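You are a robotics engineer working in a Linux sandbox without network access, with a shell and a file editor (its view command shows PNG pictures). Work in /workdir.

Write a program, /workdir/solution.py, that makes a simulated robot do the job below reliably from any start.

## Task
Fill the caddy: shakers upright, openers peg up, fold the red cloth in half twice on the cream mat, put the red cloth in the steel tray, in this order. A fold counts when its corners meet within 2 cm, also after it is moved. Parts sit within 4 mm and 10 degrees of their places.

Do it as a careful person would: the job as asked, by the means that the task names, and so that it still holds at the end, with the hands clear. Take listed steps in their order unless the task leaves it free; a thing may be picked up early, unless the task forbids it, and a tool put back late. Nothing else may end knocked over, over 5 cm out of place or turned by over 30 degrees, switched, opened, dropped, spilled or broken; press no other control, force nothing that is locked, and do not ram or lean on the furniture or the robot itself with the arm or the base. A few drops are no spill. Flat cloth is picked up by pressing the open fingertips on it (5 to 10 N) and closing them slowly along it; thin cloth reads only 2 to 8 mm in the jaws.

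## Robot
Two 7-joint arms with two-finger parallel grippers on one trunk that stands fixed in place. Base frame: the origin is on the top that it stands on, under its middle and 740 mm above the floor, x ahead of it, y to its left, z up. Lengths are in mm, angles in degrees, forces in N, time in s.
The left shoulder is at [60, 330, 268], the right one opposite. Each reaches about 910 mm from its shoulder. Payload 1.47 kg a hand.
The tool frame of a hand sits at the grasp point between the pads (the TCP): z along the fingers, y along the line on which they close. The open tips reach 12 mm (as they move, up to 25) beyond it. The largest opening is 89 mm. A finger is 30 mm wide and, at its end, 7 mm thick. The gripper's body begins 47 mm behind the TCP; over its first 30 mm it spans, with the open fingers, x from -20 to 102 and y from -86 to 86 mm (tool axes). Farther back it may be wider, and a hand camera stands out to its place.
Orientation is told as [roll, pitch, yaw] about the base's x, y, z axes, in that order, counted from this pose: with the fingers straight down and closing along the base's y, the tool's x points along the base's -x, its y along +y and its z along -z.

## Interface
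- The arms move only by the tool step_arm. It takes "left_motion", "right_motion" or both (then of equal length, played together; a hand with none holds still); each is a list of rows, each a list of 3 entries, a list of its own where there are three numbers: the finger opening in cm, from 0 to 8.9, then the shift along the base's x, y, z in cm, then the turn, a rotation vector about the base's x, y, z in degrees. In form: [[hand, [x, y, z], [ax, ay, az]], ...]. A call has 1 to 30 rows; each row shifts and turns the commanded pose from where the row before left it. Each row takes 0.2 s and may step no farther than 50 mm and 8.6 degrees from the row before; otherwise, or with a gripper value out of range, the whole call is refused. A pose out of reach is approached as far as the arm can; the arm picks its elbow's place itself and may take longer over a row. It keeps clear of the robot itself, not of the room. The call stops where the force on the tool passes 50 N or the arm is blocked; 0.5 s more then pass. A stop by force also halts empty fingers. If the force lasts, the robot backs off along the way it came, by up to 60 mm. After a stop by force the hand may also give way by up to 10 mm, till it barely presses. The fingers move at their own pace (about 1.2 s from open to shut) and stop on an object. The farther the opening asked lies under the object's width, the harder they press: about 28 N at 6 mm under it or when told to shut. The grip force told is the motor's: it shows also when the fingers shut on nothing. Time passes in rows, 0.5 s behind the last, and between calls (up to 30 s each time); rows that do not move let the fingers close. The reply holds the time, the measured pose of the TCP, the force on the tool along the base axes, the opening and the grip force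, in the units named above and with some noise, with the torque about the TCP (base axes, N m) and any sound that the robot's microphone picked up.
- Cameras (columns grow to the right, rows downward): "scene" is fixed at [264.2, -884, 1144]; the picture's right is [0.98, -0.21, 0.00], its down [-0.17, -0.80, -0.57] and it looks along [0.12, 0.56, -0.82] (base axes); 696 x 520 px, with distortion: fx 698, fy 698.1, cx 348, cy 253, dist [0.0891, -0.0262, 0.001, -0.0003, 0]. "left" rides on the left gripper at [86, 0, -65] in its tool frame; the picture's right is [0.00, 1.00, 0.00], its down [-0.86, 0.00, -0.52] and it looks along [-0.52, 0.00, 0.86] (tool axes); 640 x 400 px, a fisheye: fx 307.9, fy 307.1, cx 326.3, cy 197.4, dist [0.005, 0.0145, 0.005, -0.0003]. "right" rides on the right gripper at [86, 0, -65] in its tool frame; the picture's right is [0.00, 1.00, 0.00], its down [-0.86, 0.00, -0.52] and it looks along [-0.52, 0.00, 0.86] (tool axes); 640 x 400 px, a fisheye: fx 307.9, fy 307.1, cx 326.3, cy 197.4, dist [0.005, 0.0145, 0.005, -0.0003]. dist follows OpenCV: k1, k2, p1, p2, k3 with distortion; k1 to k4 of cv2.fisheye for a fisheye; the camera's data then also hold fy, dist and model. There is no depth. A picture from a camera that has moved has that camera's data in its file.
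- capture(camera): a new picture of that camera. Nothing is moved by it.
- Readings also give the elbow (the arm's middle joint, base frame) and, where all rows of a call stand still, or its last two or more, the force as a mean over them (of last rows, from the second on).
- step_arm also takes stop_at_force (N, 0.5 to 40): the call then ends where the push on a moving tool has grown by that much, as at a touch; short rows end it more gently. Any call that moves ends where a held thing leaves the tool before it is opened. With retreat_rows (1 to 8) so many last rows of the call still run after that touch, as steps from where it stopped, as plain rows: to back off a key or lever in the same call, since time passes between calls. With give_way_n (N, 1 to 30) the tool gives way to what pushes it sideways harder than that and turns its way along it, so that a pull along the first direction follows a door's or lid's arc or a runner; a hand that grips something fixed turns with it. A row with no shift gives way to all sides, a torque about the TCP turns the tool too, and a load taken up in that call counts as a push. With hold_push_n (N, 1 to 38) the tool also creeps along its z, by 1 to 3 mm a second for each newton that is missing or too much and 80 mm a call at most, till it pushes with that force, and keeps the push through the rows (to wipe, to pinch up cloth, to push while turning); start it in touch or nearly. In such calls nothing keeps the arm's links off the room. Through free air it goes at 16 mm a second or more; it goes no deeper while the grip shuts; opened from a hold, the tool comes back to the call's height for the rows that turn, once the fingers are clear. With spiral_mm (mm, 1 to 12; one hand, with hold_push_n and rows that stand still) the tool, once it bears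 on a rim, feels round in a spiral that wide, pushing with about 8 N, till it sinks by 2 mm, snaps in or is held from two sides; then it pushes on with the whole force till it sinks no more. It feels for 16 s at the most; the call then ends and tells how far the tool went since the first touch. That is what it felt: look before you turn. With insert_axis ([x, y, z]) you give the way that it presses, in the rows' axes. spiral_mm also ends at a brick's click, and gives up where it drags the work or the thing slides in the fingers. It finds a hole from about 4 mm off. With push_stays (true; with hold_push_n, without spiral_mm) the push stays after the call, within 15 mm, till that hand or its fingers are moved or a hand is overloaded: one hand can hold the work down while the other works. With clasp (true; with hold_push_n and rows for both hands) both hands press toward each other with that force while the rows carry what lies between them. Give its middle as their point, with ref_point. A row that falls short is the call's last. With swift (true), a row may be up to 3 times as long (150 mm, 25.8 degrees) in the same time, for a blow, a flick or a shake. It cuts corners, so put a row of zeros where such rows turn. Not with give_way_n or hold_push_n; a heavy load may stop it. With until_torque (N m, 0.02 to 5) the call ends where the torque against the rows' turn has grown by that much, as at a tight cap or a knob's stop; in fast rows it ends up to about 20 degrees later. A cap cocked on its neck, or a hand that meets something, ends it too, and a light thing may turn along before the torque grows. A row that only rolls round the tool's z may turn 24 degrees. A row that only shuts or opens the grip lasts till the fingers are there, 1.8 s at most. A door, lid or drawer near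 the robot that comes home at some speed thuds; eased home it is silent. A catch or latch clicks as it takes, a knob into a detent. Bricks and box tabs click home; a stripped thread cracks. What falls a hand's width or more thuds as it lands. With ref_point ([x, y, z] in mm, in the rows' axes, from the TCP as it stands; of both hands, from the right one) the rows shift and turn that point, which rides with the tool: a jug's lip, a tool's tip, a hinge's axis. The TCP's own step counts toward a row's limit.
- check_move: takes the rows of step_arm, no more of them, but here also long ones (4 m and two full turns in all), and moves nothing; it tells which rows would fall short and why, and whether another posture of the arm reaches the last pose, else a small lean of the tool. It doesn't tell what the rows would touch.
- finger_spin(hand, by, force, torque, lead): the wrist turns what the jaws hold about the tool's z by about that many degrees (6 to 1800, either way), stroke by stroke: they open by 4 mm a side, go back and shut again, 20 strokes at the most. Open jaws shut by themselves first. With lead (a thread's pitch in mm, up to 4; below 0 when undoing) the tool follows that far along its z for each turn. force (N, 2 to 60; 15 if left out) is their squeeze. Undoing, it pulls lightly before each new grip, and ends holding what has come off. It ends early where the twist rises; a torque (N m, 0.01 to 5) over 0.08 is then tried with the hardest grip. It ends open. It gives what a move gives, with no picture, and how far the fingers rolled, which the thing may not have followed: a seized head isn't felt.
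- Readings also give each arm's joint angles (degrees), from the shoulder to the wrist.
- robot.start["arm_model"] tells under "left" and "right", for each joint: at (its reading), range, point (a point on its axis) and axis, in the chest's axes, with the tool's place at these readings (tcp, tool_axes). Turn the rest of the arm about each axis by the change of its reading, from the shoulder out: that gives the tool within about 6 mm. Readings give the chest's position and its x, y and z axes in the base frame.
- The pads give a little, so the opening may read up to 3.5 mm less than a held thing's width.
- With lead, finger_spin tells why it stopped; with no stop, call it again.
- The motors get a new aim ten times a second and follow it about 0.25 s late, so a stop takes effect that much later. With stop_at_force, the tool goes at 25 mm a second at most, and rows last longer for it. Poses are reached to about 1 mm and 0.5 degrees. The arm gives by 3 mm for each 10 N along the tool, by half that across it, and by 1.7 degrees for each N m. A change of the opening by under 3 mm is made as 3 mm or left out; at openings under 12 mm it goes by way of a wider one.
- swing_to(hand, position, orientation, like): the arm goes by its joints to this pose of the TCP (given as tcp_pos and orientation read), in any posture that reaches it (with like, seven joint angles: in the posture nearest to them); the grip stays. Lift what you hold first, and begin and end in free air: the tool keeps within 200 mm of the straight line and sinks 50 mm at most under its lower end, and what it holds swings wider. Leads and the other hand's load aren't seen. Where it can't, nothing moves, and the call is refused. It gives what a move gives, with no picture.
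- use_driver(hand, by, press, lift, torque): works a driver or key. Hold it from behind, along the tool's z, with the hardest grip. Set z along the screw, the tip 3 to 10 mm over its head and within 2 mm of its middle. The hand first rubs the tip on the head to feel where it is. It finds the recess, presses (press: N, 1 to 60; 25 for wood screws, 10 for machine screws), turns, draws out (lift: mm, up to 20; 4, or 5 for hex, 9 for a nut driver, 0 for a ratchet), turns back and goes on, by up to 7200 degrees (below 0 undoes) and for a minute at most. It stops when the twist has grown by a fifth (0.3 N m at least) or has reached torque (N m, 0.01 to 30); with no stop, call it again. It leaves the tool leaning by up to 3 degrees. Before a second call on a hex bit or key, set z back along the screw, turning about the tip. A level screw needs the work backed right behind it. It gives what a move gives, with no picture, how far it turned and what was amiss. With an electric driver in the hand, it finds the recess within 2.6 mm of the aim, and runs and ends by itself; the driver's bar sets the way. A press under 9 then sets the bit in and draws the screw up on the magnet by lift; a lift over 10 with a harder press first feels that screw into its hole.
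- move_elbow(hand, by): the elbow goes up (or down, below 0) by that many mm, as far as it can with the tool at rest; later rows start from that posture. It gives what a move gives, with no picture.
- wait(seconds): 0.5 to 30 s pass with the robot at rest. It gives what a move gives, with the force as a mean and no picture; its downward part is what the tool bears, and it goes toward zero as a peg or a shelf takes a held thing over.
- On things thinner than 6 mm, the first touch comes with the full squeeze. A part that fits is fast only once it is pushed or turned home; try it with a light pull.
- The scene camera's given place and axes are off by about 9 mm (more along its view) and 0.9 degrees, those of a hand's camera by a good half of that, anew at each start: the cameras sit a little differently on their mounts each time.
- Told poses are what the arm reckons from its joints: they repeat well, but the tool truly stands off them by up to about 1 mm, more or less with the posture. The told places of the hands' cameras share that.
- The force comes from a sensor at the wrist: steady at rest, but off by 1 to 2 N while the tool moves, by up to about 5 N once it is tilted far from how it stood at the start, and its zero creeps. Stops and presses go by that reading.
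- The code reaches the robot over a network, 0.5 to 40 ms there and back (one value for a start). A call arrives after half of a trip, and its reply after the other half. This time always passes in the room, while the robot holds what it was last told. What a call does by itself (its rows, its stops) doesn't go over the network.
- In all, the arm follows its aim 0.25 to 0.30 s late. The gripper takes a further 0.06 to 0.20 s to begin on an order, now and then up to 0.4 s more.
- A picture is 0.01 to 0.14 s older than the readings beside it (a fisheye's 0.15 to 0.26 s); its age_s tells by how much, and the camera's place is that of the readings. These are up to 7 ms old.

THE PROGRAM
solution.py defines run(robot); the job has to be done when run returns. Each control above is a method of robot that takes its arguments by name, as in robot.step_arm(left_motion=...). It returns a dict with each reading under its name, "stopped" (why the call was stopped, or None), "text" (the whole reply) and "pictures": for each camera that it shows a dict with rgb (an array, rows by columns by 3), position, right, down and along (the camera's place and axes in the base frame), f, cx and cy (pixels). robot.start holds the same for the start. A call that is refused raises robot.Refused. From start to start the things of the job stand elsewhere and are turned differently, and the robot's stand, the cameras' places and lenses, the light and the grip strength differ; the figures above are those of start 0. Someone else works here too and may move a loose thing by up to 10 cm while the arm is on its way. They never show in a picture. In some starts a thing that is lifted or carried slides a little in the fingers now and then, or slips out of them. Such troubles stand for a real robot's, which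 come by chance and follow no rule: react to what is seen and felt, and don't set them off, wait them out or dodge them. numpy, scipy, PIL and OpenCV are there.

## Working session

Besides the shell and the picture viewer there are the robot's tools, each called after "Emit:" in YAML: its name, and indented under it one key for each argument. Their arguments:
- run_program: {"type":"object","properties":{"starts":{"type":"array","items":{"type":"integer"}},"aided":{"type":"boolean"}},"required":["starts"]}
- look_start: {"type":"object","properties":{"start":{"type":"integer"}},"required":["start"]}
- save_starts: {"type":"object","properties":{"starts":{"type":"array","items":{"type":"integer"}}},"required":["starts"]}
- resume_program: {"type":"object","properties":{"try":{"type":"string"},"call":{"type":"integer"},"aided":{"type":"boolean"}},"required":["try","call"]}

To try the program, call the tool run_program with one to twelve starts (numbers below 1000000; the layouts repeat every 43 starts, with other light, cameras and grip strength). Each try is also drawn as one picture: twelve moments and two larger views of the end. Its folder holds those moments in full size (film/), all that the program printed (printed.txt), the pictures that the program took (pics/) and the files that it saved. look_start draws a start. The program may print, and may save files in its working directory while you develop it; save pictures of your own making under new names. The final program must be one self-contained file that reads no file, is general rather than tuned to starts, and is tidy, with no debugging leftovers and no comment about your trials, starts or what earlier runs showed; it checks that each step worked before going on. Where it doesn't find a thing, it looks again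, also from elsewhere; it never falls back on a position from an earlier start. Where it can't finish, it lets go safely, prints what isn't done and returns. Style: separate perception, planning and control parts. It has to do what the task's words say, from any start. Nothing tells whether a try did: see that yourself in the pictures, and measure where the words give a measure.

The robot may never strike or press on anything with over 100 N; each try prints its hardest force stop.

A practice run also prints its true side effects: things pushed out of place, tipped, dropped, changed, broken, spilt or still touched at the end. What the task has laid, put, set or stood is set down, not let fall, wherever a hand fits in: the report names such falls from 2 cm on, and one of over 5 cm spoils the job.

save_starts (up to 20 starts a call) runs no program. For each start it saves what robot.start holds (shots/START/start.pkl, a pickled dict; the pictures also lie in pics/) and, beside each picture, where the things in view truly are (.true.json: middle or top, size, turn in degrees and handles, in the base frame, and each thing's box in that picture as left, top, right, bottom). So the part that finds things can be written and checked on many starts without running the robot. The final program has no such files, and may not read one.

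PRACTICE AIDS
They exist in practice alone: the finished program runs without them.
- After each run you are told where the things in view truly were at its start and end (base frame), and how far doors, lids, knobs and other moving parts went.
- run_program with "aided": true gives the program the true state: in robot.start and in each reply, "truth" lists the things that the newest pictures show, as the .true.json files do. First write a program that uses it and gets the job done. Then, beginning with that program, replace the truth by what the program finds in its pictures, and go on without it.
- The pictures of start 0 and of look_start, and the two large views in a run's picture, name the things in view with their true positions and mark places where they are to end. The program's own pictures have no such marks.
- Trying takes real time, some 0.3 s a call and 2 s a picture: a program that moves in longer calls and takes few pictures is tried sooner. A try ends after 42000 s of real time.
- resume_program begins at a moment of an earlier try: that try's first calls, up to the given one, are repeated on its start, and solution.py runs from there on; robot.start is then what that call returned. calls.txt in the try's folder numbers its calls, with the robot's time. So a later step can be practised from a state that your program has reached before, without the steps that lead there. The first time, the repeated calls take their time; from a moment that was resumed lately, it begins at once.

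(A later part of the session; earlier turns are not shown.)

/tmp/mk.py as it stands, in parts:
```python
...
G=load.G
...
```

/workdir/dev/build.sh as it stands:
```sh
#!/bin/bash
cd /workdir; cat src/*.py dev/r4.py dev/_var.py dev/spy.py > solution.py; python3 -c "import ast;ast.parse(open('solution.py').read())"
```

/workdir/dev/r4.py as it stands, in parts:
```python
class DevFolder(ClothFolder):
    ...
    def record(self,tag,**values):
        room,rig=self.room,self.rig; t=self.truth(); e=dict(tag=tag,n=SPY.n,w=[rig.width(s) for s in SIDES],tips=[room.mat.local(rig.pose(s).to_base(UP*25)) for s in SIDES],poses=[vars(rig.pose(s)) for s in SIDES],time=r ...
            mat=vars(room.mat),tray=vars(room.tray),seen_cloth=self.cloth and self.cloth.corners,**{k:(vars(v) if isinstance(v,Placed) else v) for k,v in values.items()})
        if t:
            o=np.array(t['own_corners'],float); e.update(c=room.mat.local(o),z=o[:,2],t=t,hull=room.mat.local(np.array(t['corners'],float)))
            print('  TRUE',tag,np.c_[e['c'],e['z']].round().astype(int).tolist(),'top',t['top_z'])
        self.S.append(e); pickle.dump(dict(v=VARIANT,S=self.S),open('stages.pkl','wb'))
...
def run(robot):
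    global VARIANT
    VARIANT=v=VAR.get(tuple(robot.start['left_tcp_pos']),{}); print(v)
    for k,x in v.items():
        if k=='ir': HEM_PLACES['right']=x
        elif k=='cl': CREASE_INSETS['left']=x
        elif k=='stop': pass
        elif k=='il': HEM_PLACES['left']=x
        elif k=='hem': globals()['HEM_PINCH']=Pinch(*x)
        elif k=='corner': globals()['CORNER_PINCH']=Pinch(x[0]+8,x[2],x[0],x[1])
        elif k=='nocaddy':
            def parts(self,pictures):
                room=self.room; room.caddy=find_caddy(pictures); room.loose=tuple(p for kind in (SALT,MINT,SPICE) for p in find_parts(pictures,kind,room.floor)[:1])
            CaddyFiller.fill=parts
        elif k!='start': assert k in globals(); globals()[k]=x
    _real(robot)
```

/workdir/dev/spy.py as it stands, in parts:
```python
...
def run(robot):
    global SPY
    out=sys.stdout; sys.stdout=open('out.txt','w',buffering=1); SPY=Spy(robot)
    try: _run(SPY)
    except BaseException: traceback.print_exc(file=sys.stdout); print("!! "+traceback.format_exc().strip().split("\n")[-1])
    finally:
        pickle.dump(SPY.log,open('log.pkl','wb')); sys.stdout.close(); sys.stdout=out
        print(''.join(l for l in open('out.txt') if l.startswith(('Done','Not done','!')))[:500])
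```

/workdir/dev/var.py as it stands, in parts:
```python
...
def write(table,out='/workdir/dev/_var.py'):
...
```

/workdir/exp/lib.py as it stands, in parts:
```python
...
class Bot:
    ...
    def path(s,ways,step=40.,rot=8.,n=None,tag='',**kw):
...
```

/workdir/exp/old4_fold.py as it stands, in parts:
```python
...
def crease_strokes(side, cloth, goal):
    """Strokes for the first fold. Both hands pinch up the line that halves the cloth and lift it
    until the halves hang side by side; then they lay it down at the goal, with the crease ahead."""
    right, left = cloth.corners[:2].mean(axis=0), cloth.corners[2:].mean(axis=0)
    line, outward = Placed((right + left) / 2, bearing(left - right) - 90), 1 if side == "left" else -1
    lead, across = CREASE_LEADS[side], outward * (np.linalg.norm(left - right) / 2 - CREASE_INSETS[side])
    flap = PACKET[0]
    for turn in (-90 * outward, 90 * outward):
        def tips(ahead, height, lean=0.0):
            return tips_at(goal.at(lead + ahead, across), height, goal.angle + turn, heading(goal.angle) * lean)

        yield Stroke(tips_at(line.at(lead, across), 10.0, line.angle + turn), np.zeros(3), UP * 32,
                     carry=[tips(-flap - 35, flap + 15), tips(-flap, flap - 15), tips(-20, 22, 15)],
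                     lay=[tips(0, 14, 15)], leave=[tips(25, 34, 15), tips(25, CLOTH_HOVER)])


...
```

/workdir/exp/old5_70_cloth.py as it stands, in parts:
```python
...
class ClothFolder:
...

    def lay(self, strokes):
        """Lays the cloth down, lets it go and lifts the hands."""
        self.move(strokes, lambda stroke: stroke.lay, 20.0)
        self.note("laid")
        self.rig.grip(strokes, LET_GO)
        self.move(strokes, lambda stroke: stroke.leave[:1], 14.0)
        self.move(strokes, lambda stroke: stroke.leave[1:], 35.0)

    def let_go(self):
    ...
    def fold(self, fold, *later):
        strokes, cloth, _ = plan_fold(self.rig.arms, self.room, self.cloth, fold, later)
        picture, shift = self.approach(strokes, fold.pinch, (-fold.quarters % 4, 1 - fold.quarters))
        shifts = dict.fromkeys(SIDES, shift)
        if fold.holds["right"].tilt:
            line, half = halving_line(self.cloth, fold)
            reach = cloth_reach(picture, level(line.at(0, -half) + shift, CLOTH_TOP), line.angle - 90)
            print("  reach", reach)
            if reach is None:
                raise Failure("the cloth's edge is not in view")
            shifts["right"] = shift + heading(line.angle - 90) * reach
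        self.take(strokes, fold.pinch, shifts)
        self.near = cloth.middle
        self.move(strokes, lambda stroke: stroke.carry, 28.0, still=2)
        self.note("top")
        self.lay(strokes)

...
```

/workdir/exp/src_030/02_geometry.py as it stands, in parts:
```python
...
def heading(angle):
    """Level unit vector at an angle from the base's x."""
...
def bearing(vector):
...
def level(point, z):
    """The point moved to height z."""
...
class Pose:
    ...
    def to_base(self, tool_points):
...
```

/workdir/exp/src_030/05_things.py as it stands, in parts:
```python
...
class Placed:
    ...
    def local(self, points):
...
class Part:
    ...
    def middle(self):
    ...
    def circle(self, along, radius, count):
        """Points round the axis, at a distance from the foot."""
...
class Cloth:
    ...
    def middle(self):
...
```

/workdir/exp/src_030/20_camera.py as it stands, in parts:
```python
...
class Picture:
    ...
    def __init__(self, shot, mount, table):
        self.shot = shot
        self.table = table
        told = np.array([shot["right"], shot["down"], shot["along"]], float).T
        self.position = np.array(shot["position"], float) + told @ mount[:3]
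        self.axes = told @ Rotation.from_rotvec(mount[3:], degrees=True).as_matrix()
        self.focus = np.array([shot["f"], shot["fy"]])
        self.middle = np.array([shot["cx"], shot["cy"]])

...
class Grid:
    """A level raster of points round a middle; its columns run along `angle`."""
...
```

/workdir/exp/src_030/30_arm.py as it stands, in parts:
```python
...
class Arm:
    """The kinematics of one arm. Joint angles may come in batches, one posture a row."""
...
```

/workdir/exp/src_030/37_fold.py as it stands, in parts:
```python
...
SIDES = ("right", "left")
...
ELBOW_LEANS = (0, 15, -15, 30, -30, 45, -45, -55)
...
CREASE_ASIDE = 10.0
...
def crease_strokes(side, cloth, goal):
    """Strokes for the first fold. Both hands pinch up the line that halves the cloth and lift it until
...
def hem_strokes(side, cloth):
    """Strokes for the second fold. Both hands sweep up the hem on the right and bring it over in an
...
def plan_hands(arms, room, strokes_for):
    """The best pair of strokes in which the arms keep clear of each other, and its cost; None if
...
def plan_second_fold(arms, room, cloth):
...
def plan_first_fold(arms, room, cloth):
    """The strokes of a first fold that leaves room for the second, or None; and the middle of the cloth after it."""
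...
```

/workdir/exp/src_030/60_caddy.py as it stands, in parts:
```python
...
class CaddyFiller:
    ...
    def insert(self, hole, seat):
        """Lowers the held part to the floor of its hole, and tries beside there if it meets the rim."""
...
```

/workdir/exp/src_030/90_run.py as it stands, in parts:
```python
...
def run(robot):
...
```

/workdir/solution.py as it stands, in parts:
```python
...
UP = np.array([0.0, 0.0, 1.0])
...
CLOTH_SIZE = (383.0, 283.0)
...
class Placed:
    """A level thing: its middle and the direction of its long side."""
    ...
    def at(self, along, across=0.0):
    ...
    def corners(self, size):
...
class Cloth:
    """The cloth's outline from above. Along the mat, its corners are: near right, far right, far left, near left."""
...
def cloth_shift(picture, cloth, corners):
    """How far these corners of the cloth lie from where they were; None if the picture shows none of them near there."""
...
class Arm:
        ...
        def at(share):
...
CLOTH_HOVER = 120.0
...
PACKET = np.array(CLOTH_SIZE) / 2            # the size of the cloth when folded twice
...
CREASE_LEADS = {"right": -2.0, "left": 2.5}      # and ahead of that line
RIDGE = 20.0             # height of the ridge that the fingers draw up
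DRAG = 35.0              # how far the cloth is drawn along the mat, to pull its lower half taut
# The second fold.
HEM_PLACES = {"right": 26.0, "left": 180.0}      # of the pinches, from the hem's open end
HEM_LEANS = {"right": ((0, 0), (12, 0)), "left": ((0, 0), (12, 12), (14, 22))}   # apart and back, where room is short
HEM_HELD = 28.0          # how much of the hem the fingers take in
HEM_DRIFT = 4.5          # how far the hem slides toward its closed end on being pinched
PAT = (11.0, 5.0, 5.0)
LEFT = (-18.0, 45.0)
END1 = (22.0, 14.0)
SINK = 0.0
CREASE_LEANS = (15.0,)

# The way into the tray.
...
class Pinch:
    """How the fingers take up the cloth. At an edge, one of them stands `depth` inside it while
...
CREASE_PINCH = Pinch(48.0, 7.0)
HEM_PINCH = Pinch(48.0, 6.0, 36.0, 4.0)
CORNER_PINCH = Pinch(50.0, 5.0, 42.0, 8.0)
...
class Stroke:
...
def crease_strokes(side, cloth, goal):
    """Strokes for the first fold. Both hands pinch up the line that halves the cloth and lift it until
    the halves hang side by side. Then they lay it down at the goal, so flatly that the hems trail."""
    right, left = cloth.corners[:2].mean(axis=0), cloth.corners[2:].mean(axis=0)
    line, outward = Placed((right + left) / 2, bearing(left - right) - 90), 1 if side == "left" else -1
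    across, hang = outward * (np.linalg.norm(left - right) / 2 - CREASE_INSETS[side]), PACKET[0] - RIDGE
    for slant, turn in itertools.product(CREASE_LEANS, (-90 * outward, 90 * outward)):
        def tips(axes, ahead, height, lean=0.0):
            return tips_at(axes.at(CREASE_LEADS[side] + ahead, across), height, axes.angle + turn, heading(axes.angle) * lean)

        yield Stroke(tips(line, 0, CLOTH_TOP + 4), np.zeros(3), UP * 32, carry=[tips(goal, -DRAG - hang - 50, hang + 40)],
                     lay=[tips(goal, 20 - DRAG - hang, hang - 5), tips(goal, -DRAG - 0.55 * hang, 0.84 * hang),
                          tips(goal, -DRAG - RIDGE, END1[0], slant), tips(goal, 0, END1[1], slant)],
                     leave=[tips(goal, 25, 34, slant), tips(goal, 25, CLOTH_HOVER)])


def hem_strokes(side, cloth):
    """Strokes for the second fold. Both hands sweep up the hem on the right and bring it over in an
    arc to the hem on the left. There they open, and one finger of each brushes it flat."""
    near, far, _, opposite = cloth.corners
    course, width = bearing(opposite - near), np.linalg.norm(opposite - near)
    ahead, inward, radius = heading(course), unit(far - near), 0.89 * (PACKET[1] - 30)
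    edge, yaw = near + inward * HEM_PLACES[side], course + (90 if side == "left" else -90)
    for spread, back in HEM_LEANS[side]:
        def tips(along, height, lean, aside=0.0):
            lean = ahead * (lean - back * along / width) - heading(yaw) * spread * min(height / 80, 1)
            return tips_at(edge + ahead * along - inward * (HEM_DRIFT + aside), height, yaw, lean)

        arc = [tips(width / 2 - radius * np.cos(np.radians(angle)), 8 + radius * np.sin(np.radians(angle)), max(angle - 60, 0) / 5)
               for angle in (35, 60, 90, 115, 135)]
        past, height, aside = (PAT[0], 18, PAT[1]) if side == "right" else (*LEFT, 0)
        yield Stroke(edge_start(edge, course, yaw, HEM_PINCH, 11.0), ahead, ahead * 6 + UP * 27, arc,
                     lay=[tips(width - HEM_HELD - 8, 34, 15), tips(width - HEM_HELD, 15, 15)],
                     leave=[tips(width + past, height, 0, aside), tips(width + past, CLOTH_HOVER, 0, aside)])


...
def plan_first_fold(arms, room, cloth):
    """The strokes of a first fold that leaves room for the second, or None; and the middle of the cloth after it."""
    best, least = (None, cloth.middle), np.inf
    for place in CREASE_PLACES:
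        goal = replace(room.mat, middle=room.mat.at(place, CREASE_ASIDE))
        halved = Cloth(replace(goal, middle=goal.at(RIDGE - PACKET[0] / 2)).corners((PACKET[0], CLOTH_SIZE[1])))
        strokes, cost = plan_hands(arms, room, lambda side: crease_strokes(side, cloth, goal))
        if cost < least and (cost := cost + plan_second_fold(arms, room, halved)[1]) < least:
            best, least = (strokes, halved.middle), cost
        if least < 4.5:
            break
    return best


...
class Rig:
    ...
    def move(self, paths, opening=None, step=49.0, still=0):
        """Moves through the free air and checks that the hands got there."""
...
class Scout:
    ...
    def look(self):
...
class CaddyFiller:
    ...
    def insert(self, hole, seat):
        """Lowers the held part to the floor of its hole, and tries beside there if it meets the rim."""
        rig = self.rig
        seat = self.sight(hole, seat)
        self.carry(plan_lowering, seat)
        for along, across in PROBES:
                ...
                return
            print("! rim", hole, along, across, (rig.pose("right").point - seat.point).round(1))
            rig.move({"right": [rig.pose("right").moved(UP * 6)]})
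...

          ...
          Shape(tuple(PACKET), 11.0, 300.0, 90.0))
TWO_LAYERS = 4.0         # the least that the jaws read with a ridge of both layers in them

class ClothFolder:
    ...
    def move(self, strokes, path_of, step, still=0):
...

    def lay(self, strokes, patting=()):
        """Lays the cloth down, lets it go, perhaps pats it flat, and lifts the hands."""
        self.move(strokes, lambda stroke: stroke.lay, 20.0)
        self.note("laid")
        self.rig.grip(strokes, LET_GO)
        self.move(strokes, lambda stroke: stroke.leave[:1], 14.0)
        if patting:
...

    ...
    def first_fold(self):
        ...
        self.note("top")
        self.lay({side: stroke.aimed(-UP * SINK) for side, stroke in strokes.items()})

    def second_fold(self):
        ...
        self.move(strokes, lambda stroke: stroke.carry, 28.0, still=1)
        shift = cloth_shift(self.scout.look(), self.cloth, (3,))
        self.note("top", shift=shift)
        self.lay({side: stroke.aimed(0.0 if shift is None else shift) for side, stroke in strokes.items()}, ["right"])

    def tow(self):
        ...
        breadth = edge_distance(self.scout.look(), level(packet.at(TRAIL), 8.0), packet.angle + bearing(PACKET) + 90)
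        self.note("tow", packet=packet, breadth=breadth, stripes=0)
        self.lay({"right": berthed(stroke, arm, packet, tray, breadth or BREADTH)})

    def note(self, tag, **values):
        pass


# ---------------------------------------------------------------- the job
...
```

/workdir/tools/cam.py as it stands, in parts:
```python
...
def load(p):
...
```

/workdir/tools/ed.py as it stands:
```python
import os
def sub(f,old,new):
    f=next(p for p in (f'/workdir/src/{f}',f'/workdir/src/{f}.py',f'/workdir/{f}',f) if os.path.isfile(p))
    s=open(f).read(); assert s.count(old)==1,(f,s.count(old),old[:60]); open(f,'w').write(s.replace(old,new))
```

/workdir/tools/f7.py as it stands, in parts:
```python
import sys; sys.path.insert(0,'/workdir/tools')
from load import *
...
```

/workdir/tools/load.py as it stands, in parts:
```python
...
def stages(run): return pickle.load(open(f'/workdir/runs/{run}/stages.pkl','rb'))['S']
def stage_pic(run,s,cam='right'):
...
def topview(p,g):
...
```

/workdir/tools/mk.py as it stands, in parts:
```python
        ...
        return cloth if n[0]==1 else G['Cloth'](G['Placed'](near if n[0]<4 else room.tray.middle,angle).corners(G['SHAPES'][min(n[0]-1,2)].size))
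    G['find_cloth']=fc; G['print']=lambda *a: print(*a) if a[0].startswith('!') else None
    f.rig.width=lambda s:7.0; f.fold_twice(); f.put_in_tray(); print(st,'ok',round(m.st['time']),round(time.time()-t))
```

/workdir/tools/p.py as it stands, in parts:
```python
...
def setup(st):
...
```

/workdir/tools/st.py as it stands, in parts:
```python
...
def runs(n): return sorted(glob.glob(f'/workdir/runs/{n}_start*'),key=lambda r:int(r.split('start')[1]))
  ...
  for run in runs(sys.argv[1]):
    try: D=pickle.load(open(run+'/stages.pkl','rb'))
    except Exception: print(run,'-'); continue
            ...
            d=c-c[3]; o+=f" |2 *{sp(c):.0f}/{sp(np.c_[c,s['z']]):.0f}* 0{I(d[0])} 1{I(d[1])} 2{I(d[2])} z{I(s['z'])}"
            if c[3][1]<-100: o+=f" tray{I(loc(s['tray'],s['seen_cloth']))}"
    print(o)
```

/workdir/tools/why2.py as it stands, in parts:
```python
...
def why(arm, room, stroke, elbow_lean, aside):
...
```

View /workdir/view/laid.png

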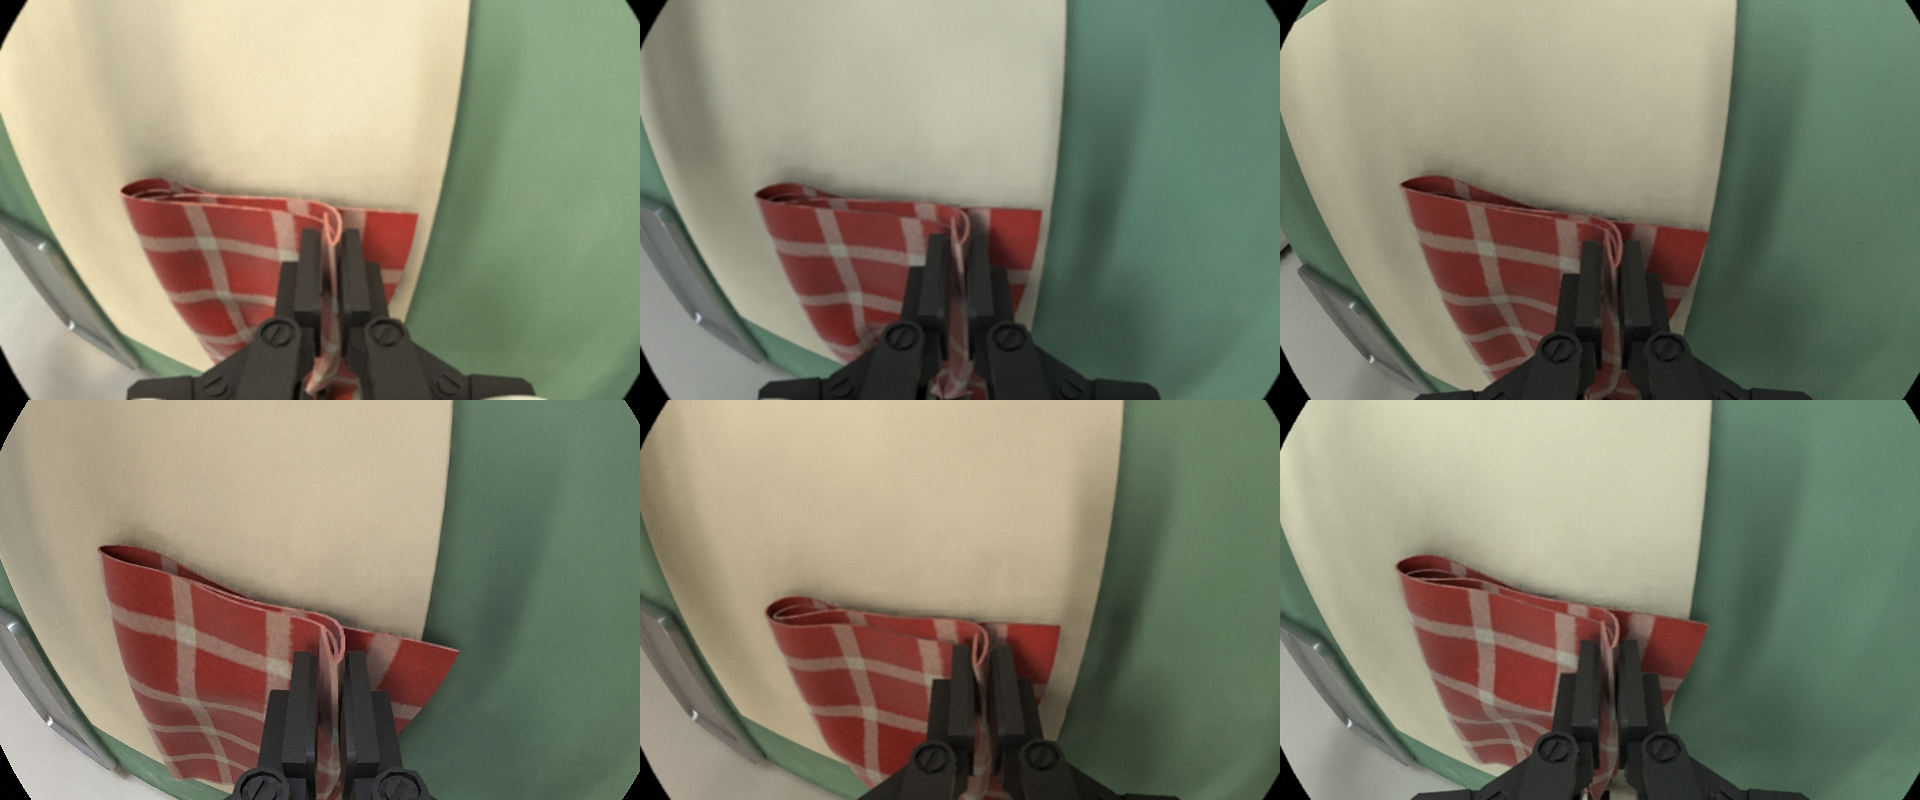

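```bash
cd /workdir; cat > tools/pk.py <<'E'
import sys; sys.path.insert(0,'/workdir/tools')
from load import *
from st import runs,I,sp,loc
ims=[]
for n in sys.argv[1:]:
  for r in runs(n):
    try: D=pickle.load(open(r+'/stages.pkl','rb'))
    except Exception: continue
    S=D['S']; T=[s['tag'] for s in S]; run=r.split('/')[-1]
    k=[i for i,t in enumerate(T) if t=='m2' and T[i-1]=='pat']
    if not k: continue
    col=[]
    for s in (S[k[0]],S[-1]):
        p=stage_pic(run,s); c=s['seen_cloth']; g=Grid(level(c.mean(0),12),(260,220),1.0,bearing(c[1]-c[0])); im=topview(p,g).copy()
        if 't' in s:
          for q,colr in zip(s['t']['own_corners'],((255,0,0),(0,255,0),(0,255,255),(255,255,255))):
            eye=np.array(p.position) if hasattr(p,'position') else None
            d=np.linalg.norm(g.points[...,:2]-np.array(q[:2]),axis=2); a,b=np.unravel_index(d.argmin(),d.shape); cv2.circle(im,(int(b),int(a)),2,colr,-1)
        cv2.putText(im,run[2:].replace('_start','/'),(2,14),0,0.5,(0,0,0),1); col.append(im)
    ims.append(np.vstack(col))
while len(ims)%8: ims.append(ims[0]*0)
cv2.imwrite('view/pk.png',np.vstack([np.hstack(ims[i:i+8]) for i in range(0,len(ims),8)]))
E
python3 tools/pk.py 029 028; python3 -c "
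import cv2;print(cv2.imread('/workdir/view/pk.png').shape)"
```

```text
(1326, 2088, 3)
```

View /workdir/view/pk.png

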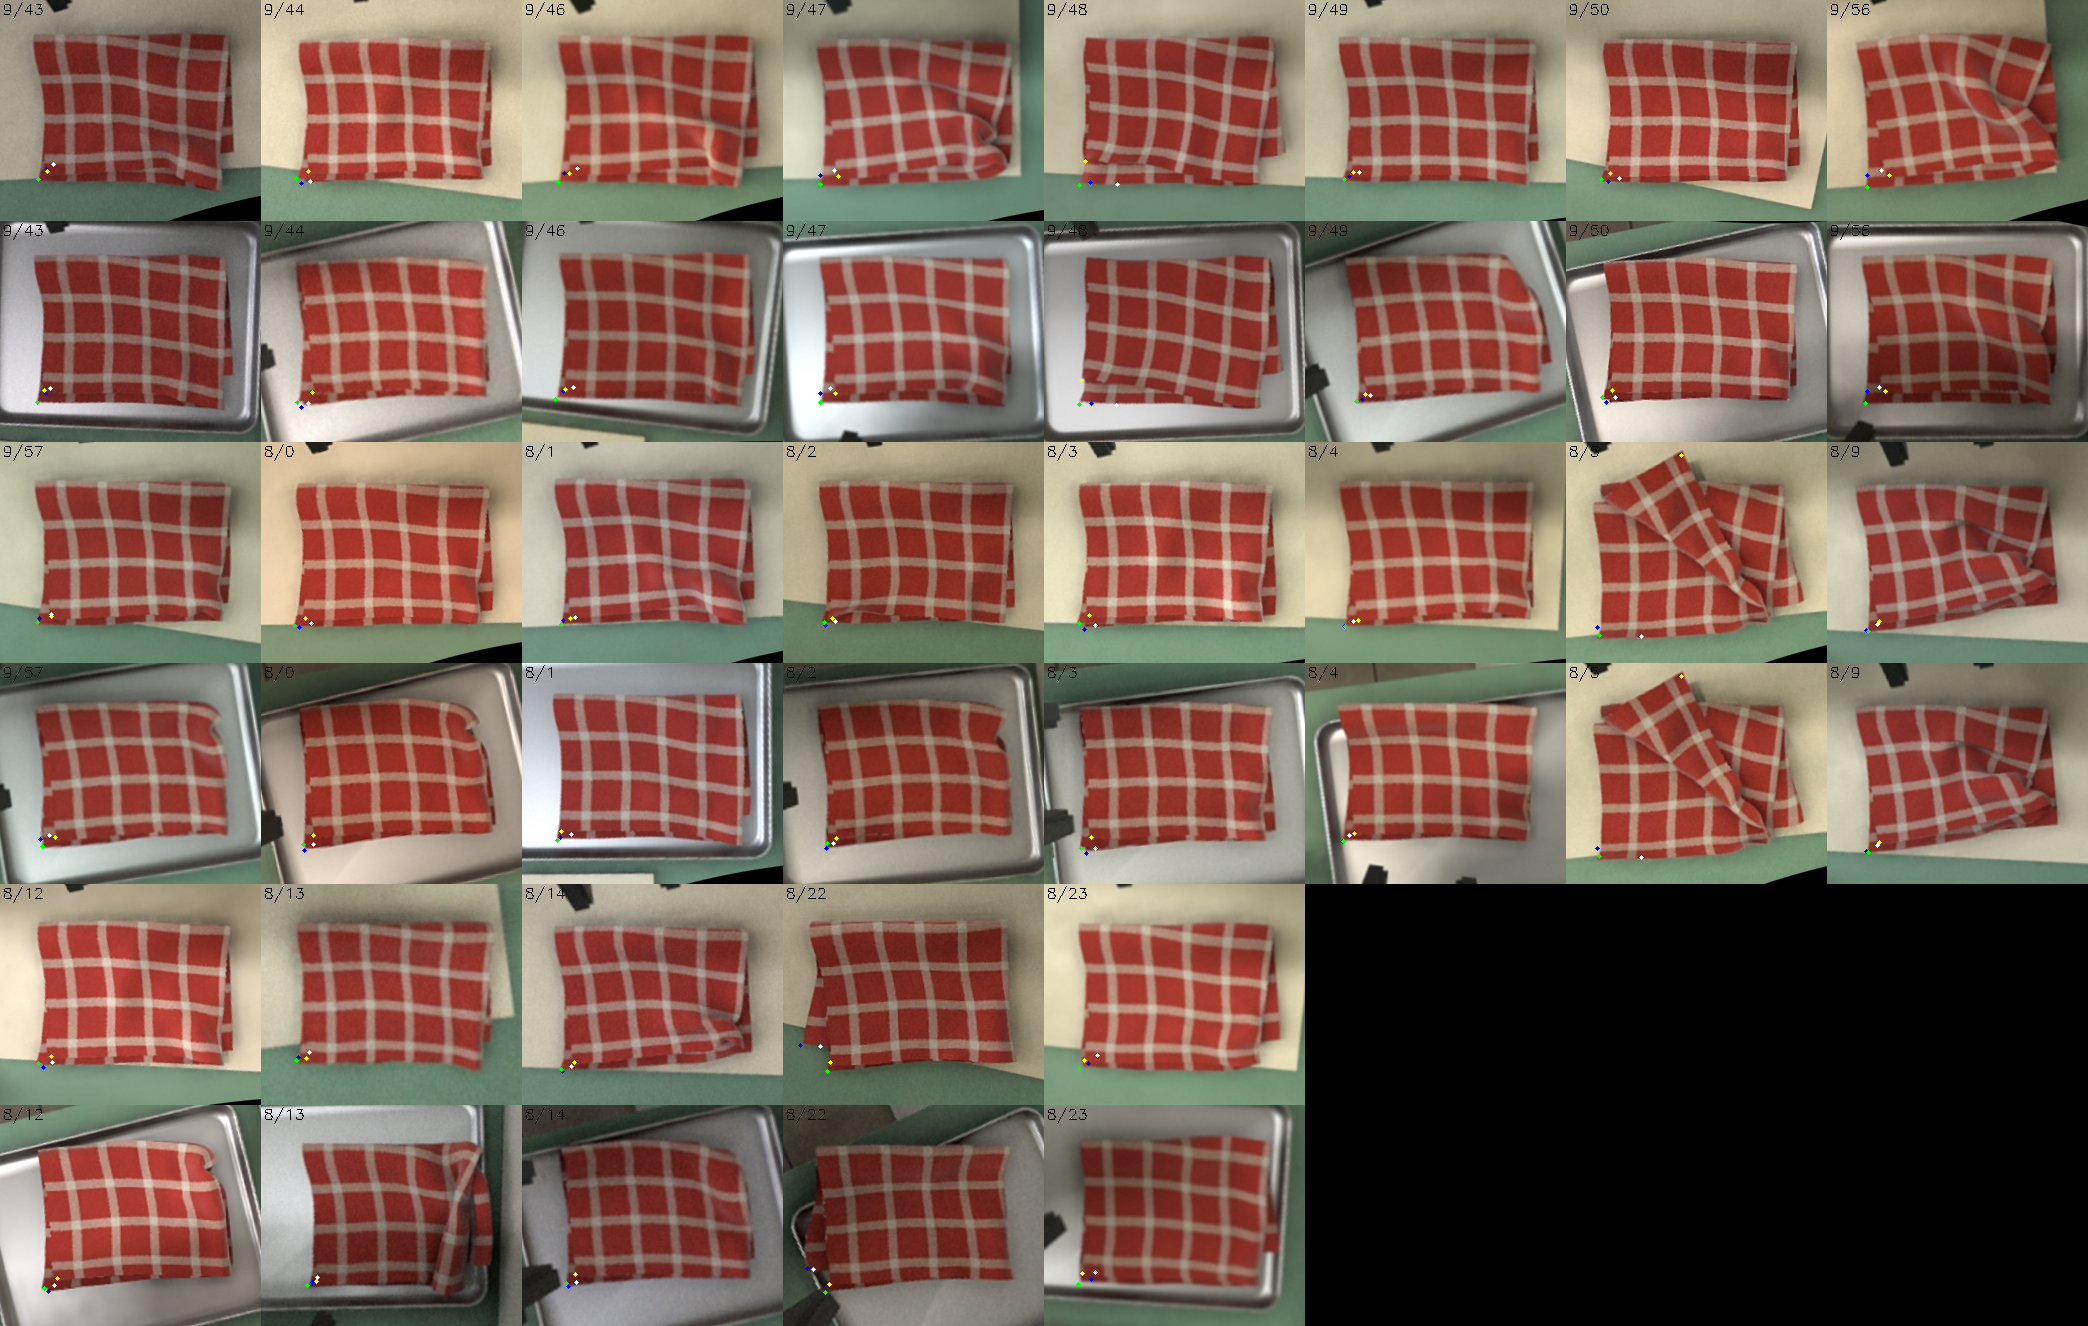

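```bash
cd /workdir; python3 - <<'E'
import sys; sys.path.insert(0,'tools')
from ed import sub
import re
sub('37_fold','''RIDGE = 20.0 ''','''CREASE_LEAN = 15.0       # of the hands as they lay the crease down
RIDGE = 20.0 ''')
sub('37_fold','''HEM_PLACES = {"right": 26.0, "left": 180.0}      # of the pinches, from the hem's open end
HEM_LEANS = {"right": ((0, 0), (12, 0)), "left": ((0, 0), (12, 12), (14, 22))}   # apart and back, where room is short
HEM_HELD = 28.0          # how much of the hem the fingers take in
HEM_DRIFT = 4.5          # how far the hem slides toward its closed end on being pinched
PAT = (11.0, 5.0, 5.0)
LEFT = (-18.0, 45.0)
END1 = (22.0, 14.0)
SINK = 0.0
CREASE_LEANS = (15.0,)
''','''# Each way to hold the hem: the pinch's distance from the hem's open end, and how far the wrist
# leans away from the other hand and back. The later ones serve where room or reach is short.
HEM_HOLDS = {"right": ((26.0, 0, 0), (26.0, 12, 0)),
             "left": ((180.0, 0, 0), (180.0, 12, 12), (180.0, 14, 22), (160.0, 12, 12), (140.0, 14, 12))}
HEM_SHORT = {"right": 36.0, "left": 26.0}        # how far before the other hem the fingers open
HEM_DRIFT = 6.0          # how far the hem slides toward its closed end on being pinched and let go
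BRUSHES = {"right": (39.0, 18.0, 5.0), "left": (10.0, 45.0, 0.0)}    # their length, last height and slant
PAT_FORCE = 5.0
''')
sub('37_fold','''    for slant, turn in itertools.product(CREASE_LEANS, (-90 * outward, 90 * outward)):''','''    for turn in (-90 * outward, 90 * outward):''')
sub('37_fold','''tips(goal, -DRAG - RIDGE, END1[0], slant), tips(goal, 0, END1[1], slant)],
                     leave=[tips(goal, 25, 34, slant),''','''tips(goal, -DRAG - RIDGE, 22, CREASE_LEAN), tips(goal, 0, 14, CREASE_LEAN)],
                     leave=[tips(goal, 25, 34, CREASE_LEAN),''')
sub('37_fold','''    edge, yaw = near + inward * HEM_PLACES[side], course + (90 if side == "left" else -90)
    for spread, back in HEM_LEANS[side]:
''','''    yaw, end = course + (90 if side == "left" else -90), width - HEM_SHORT[side]
    brush, brush_height, slant = BRUSHES[side]
    for inset, spread, back in HEM_HOLDS[side]:
        edge = near + inward * inset

''')
sub('37_fold','''        past, height, aside = (PAT[0], 18, PAT[1]) if side == "right" else (*LEFT, 0)
''','')
sub('37_fold','''                     lay=[tips(width - HEM_HELD - 8, 34, 15), tips(width - HEM_HELD, 15, 15)],
                     leave=[tips(width + past, height, 0, aside), tips(width + past, CLOTH_HOVER, 0, aside)])''','''                     lay=[tips(end - 8, 34, 15), tips(end, 15, 15)],
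                     leave=[tips(end + brush, height, 0, slant) for height in (brush_height, CLOTH_HOVER)])''')
sub('37_fold','''        halved = Cloth(replace(goal, middle=goal.at(RIDGE - PACKET[0] / 2)).corners((PACKET[0], CLOTH_SIZE[1])))''','''        halved = Cloth(Placed(goal.at(RIDGE - PACKET[0] / 2), goal.angle - CREASE_SKEW).corners((PACKET[0], CLOTH_SIZE[1])))''')
sub('37_fold','''CREASE_LEAN = 15.0 ''','''CREASE_SKEW = 3.5        # how far the cloth turns to the right on being folded
CREASE_LEAN = 15.0 ''')
sub('37_fold','HEM_PINCH = Pinch(48.0, 6.0, 36.0, 4.0)','HEM_PINCH = Pinch(48.0, 8.0, 36.0, 4.0)')
sub('70_cloth','TWO_LAYERS = 4.0 ','TWO_LAYERS = 3.1 ')
sub('70_cloth','''    def lay(self, strokes, patting=()):
        """Lays the cloth down, lets it go, perhaps pats it flat, and lifts the hands."""
        self.move(strokes, lambda stroke: stroke.lay, 20.0)
        self.note("laid")
''','''    def lay(self, strokes):
        self.move(strokes, lambda stroke: stroke.lay, 20.0)
        self.leave(strokes)

    def leave(self, strokes, patting=()):
        """Lets the cloth go, perhaps pats it flat, and lifts the hands."""
        self.note("laid")
''')
sub('70_cloth','PAT[2]','PAT_FORCE')
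sub('70_cloth','self.lay({side: stroke.aimed(-UP * SINK) for side, stroke in strokes.items()})','self.lay(strokes)')
sub('70_cloth','''        shift = cloth_shift(self.scout.look(), self.cloth, (3,))
        self.note("top", shift=shift)
        self.lay({side: stroke.aimed(0.0 if shift is None else shift) for side, stroke in strokes.items()}, ["right"])
''','''        aimed, across = strokes, strokes["left"].sweep
        for stage in (0, 1, 1):      # the lower half turns as it is folded, so the right hand follows its corner
            if (shift := cloth_shift(self.scout.look(), self.cloth, (3,))) is not None:
                aimed = {"right": strokes["right"].aimed(shift), "left": strokes["left"].aimed(shift - across * (shift @ across))}
            self.note("top", shift=shift)
            self.move(aimed, lambda stroke: [stroke.lay[stage]], 20.0, still=1)
        self.leave(aimed, ["right"])
''')
sub('70_cloth','''
    def note(self, tag, **values):
        pass
''','')
sub('70_cloth',', stripes=0','')
for f in ('50_scout','60_caddy','70_cloth'):
    p=f'src/{f}.py'; s=open(p).read()
    s=s.replace('print("! rim"','print("  rim"').replace('"! ','"')
    open(p,'w').write(s)
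sub('dev/spy.py',"('Done','Not done','!')","('Done','Not done','!','Trying','Looking','The hands','A part','A look','  rim')")
sub('dev/r4.py',"""        if k=='ir': HEM_PLACES['right']=x
""","""        if k=='ir': HEM_HOLDS['right']=tuple((x,*h[1:]) for h in HEM_HOLDS['right'])
""")
sub('dev/r4.py',"""        elif k=='il': HEM_PLACES['left']=x
""","""        elif k=='il': HEM_HOLDS['left']=tuple((min(x,h[0]),*h[1:]) for h in HEM_HOLDS['left'])
""")
E
cat > dev/final.sh <<'E'
#!/bin/bash
cd /workdir; cat src/*.py | grep -v '^ *print("  \|^ *self\.note(' > solution.py; python3 -c "import ast;ast.parse(open('solution.py').read())"; wc -l solution.py
E
chmod +x dev/final.sh; dev/final.sh; grep -n 'print(\|note' solution.py | cut -c1-140; grep -n 'aimed\|PAT\|HEM_' solution.py | cut -c1-150
sed -i "s/G\['print'\]=lambda \*a: print(\*a) if a\[0\].startswith('!') else None/G['print']=lambda *a: print(*a) if not a[0].startswith('  ') else None; f.note=lambda *a,**k:None/" tools/mk.py
```

```text
2089 solution.py
1647:                print(f"A look was left out: {failure}")
1690:        """Looks into the caddy, and closer where a part seems missing; notes which holes are filled and gives the pictures."""
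1714:            print(f"A look was left out: {failure}")
1750:                print("A part is not in its hole: looking for it.")
1752:                print(f"Looking again, because {failure}.")
1944:                print(f"Trying again, because {failure}.")
2025:                print(f"The hands take another way back, because {failure}.")
2072:        print(f"Not done: {what}, because {failure}.")
2083:        print(f"Not done: the whole job, because {failure}.")
2089:        print("Done: the caddy is filled and the cloth lies folded in the tray.")
1205:HEM_HOLDS = {"right": ((26.0, 0, 0), (26.0, 12, 0)),
1207:HEM_SHORT = {"right": 36.0, "left": 26.0}        # how far before the other hem the fingers open
1208:HEM_DRIFT = 6.0          # how far the hem slides toward its closed end on being pinched and let go
1210:PAT_FORCE = 5.0
1233:HEM_PINCH = Pinch(48.0, 8.0, 36.0, 4.0)
1249:    def aimed(self, shift):
1290:    yaw, end = course + (90 if side == "left" else -90), width - HEM_SHORT[side]
1292:    for inset, spread, back in HEM_HOLDS[side]:
1297:            return tips_at(edge + ahead * along - inward * (HEM_DRIFT + aside), height, yaw, lean)
1301:        yield Stroke(edge_start(edge, course, yaw, HEM_PINCH, 11.0), ahead, ahead * 6 + UP * 27, arc,
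2002:            self.rig.press(patting, PAT_FORCE)
2039:        self.take(strokes, HEM_PINCH, (0,))
2045:        aimed, across = strokes, strokes["left"].sweep
2048:                aimed = {"right": strokes["right"].aimed(shift), "left": strokes["left"].aimed(shift - across * (shift @ across))}
2049:            self.move(aimed, lambda stroke: [stroke.lay[stage]], 20.0, still=1)
2050:        self.leave(aimed, ["right"])
```

```bash
cd /workdir; cat > tools/rob.py <<'E'
import sys,time; sys.path.insert(0,'/workdir/tools')
from load import *
import load,p
rng=np.random.default_rng(1)
for st in sys.argv[1:]:
    if '=' in st: exec(st,load.G); continue
    st=int(st); start,room,cloth,c=p.setup(st); arms={s:Arm(start,s) for s in SIDES}; t=time.time()
    strokes,mid=plan_first_fold(arms,room,cloth); t=time.time()-t
    if strokes is None: print(st,'NONE'); continue
    out=[]
    for dx,dy,da in ((0,0,0),(10,-10,-2),(-10,-10,2),(10,10,2),(-10,10,-2)):
        half=Cloth(Placed(Placed(mid,room.mat.angle).at(dx,dy),room.mat.angle-3.5+da).corners((191,283)))
        s2,cost=plan_second_fold(arms,room,half)
        out.append('--' if s2 is None else f"{cost:.1f}/{np.linalg.norm((s2['left'].start.to_base(UP*25)-s2['right'].start.to_base(UP*25)))+26:.0f}")
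    print(st,room.mat.middle[:2].round(),round(room.mat.angle),'place',round(room.mat.local(mid)[0]+75.75),f'{t:.0f}s',*out,flush=True)
E
(python3 tools/rob.py 0 2 6 5 14 22 29 41 > /tmp/a.txt &  python3 tools/rob.py 4 7 9 12 13 23 24 26 40 > /tmp/b.txt; wait); cat /tmp/a.txt /tmp/b.txt
```

```text
0 [429.  30.] 0 place 120 7s 2.5/180 2.5/180 1.6/180 2.5/180 2.5/180
2 [429. -20.] 0 place 120 7s 1.5/180 1.5/180 1.5/180 1.5/180 2.3/180
6 [429. -20.] 0 place 120 7s 1.5/180 1.5/180 1.5/180 1.5/180 2.3/180
5 [379. -20.] 0 place 120 7s 1.5/180 1.5/180 1.5/180 1.5/180 1.5/180
14 [379.  30.] 0 place 120 7s 2.1/180 2.5/180 1.5/180 1.9/180 2.5/180
22 [429. -70.] 0 place 90 13s 1.5/180 8.0/160 1.5/180 1.6/180 1.5/180
29 [429. -70.] 0 place 90 12s 1.5/180 8.0/160 1.5/180 1.6/180 1.5/180
41 [429. -70.] 0 place 90 11s 1.5/180 8.0/160 1.5/180 1.6/180 1.5/180
4 [353. -29.] 45 place 180 26s 2.5/180 2.5/180 2.8/180 2.5/180 3.8/180
7 [353. -29.] 45 place 180 28s 2.5/180 2.5/180 2.8/180 2.5/180 3.8/180
9 [282. -29.] 45 place 150 12s 3.2/180 3.0/180 2.9/180 4.1/180 3.6/180
12 [282. -29.] 45 place 150 12s 3.2/180 3.0/180 2.9/180 4.1/180 3.6/180
13 NONE
23 NONE
24 NONE
26 NONE
40 NONE
```

```bash
cd /workdir; cat > tools/why3.py <<'E'
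import sys,time; sys.path.insert(0,'/workdir/tools')
from load import *
import load,p
from why2 import why
for a in sys.argv[2:]: exec(a,load.G)
start,room,cloth,c=p.setup(int(sys.argv[1])); arms={s:Arm(start,s) for s in SIDES}
print(room.mat,[a.shoulder for a in arms.values()])
for place in (120,150,180,200):
    goal=replace(room.mat, middle=room.mat.at(place, CREASE_ASIDE)); print('place',place,'first',plan_hands(arms, room, lambda side: crease_strokes(side, cloth, goal))[1])
    for sk in (0,3.5):
        half=Cloth(Placed(goal.at(RIDGE - PACKET[0] / 2), goal.angle - sk).corners((PACKET[0], CLOTH_SIZE[1])))
        print(' skew',sk,plan_second_fold(arms,room,half)[1])
        if place>=180:
          for side,turn in zip(SIDES,(-90,90)):
            for s in hem_strokes(side,half): print('   ',side[0],*[why(arms[side],room,s,l,heading(room.mat.angle + turn) * 60).replace(' ','') for l in ELBOW_LEANS])
E
python3 tools/why3.py 13 | head -40
```

```text
Placed(middle=array([282.,  42.,   0.]), angle=45.0) [array([  60. , -329.9,  268. ]), array([ 60. , 330.1, 268. ])]
place 120 first 2.2737192237404287
 skew 0 inf
 skew 3.5 inf
place 150 first 2.237589085682167
 skew 0 inf
 skew 3.5 inf
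place 180 first 2.1966284648881187
 skew 0 3.5388310086774197
    r leg1 leg1 back leg4 s13j6@2g43@17 leg5 s-31j0@17g43@17 s-28j0@17g43@17
    r leg1 leg1 back leg4 s13j6@2g41@17 leg5 s-31j0@17g41@17 s-28j0@17g41@17
    l leg7 s5j3@16g43@17 s3j3@17g43@17 s6j3@17g43@17 s7j3@17g43@17 s9j3@17g28@4 s8j3@17g22@3 s9j3@17g-12@4
    l s10j3@17g36@21 s12j3@17g36@21 s10j3@17g36@21 s12j3@17g36@21 s12j3@17g36@21 s16j3@17g14@5 s15j3@17g22@3 s17j3@17g-9@3
    l s17j3@17g33@7 s18j3@17g33@7 s18j3@17g33@7 s18j0@3g33@7 s19j3@17g33@7 s22j3@17g11@5 s21j3@17g22@3 s23j3@17g-9@3
    l s8j3@17g56@21 s10j3@17g56@21 s8j3@17g56@21 s11j3@17g56@21 s10j3@17g56@21 s14j3@17g16@5 s13j3@17g18@3 s15j3@17g-13@3
    l s7j3@17g60@17 s9j3@17g60@17 s7j3@17g60@17 s9j3@17g60@17 s8j3@17g60@17 s12j3@17g14@5 s12j3@17g16@3 s13j3@17g-15@3
 skew 3.5 inf
    r start leg1 back leg3 s-38j0@17g43@17 leg5 s-33j0@17g43@17 s-29j0@17g43@17
    r start leg1 back leg3 s-38j0@17g41@17 leg5 s-33j0@17g41@17 s-29j0@17g41@17
    l s3j3@17g43@17 s7j3@16g43@17 s5j3@17g43@17 s8j3@17g43@17 s9j3@17g43@17 s11j3@17g29@4 s10j3@17g20@3 s11j3@17g-13@4
    l s12j3@17g29@21 s13j3@17g29@21 s12j3@17g29@21 s14j3@17g29@21 s13j3@17g29@21 s18j3@17g15@5 s17j3@17g20@3 s18j3@17g-11@3
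    l s19j3@17g27@21 s19j3@17g27@21 s19j3@17g27@21 s16j0@3g27@21 s20j3@17g27@21 s24j3@17g13@5 s23j3@17g20@3 s24j3@17g-11@3
    l s10j3@17g49@21 s12j3@17g49@21 s10j3@17g49@21 s12j3@17g49@21 s12j3@17g49@21 s15j3@17g17@5 s15j3@17g17@3 s16j3@17g-14@3
    l s8j3@17g60@17 s10j3@17g60@17 s8j3@17g60@17 s10j3@17g60@17 s10j3@17g60@17 s13j3@17g15@5 s13j3@17g15@3 s14j3@17g-15@3
place 200 first inf
 skew 0 3.5
    r start leg2 back leg3 s13j6@2g43@17 leg5 s25j6@2g43@17 s-29j0@17g43@17
    r start leg1 back leg4 s13j6@2g41@17 leg5 s25j6@2g41@17 s-29j0@17g41@17
    l s4j3@17g28@1 s7j3@16g28@1 s5j3@17g28@1 s8j3@17g28@1 leg3 s11j3@17g25@4 s11j3@17g26@4 s11j3@17g-9@4
    l s12j3@17g16@21 s14j3@17g16@21 s12j3@17g16@21 s14j3@17g16@21 s14j3@17g16@21 s18j3@17g12@5 s17j3@17g16@21 s19j3@17g-3@3
    l s19j3@17g13@7 s20j3@17g13@7 s20j3@17g13@7 s18j0@3g13@7 s20j3@17g13@7 s24j3@17g10@5 s23j3@17g13@7 s25j3@17g-4@18
    l s10j3@17g36@21 s12j3@17g36@21 s10j3@17g36@21 s12j3@17g36@21 s12j3@17g36@21 s16j3@17g14@5 s15j3@17g22@3 s17j3@17g-9@3
    l s8j3@17g53@21 s11j3@17g53@21 s8j3@17g53@21 s11j3@17g53@21 s10j3@17g53@21 s14j3@17g13@5 s14j3@17g18@3 s15j3@17g-13@3
 skew 3.5 2.7163277483530592
    r start leg1 back leg3 s17j6@2g43@17 leg4 s29j6@2g43@17 s-31j0@17g43@17
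    r start leg1 back leg3 s17j6@2g41@17 leg5 s29j6@2g41@17 s-30j0@17g41@17
    l s6j3@17g26@17 s10j3@16g26@17 s7j3@17g26@17 s10j3@17g26@17 leg3 s13j3@17g26@17 s13j3@17g25@4 s13j3@17g-10@4
    l s14j3@17g9@21 s15j3@17g9@21 s14j3@17g9@21 s16j3@17g9@21 s15j3@17g9@21 s20j3@17g9@21 s19j3@17g9@21 s20j3@17g-5@3
    l s21j3@17g7@21 s21j3@17g7@21 s21j3@17g7@21 s17j0@3g7@21 s22j3@17g7@21 s26j3@17g7@21 s25j3@17g7@21 s26j3@17g-5@3
    l s12j3@17g29@21 s13j3@17g29@21 s12j3@17g29@21 s14j3@17g29@21 s13j3@17g29@21 s17j3@17g15@5 s17j3@17g20@3 s18j3@17g-11@3
```

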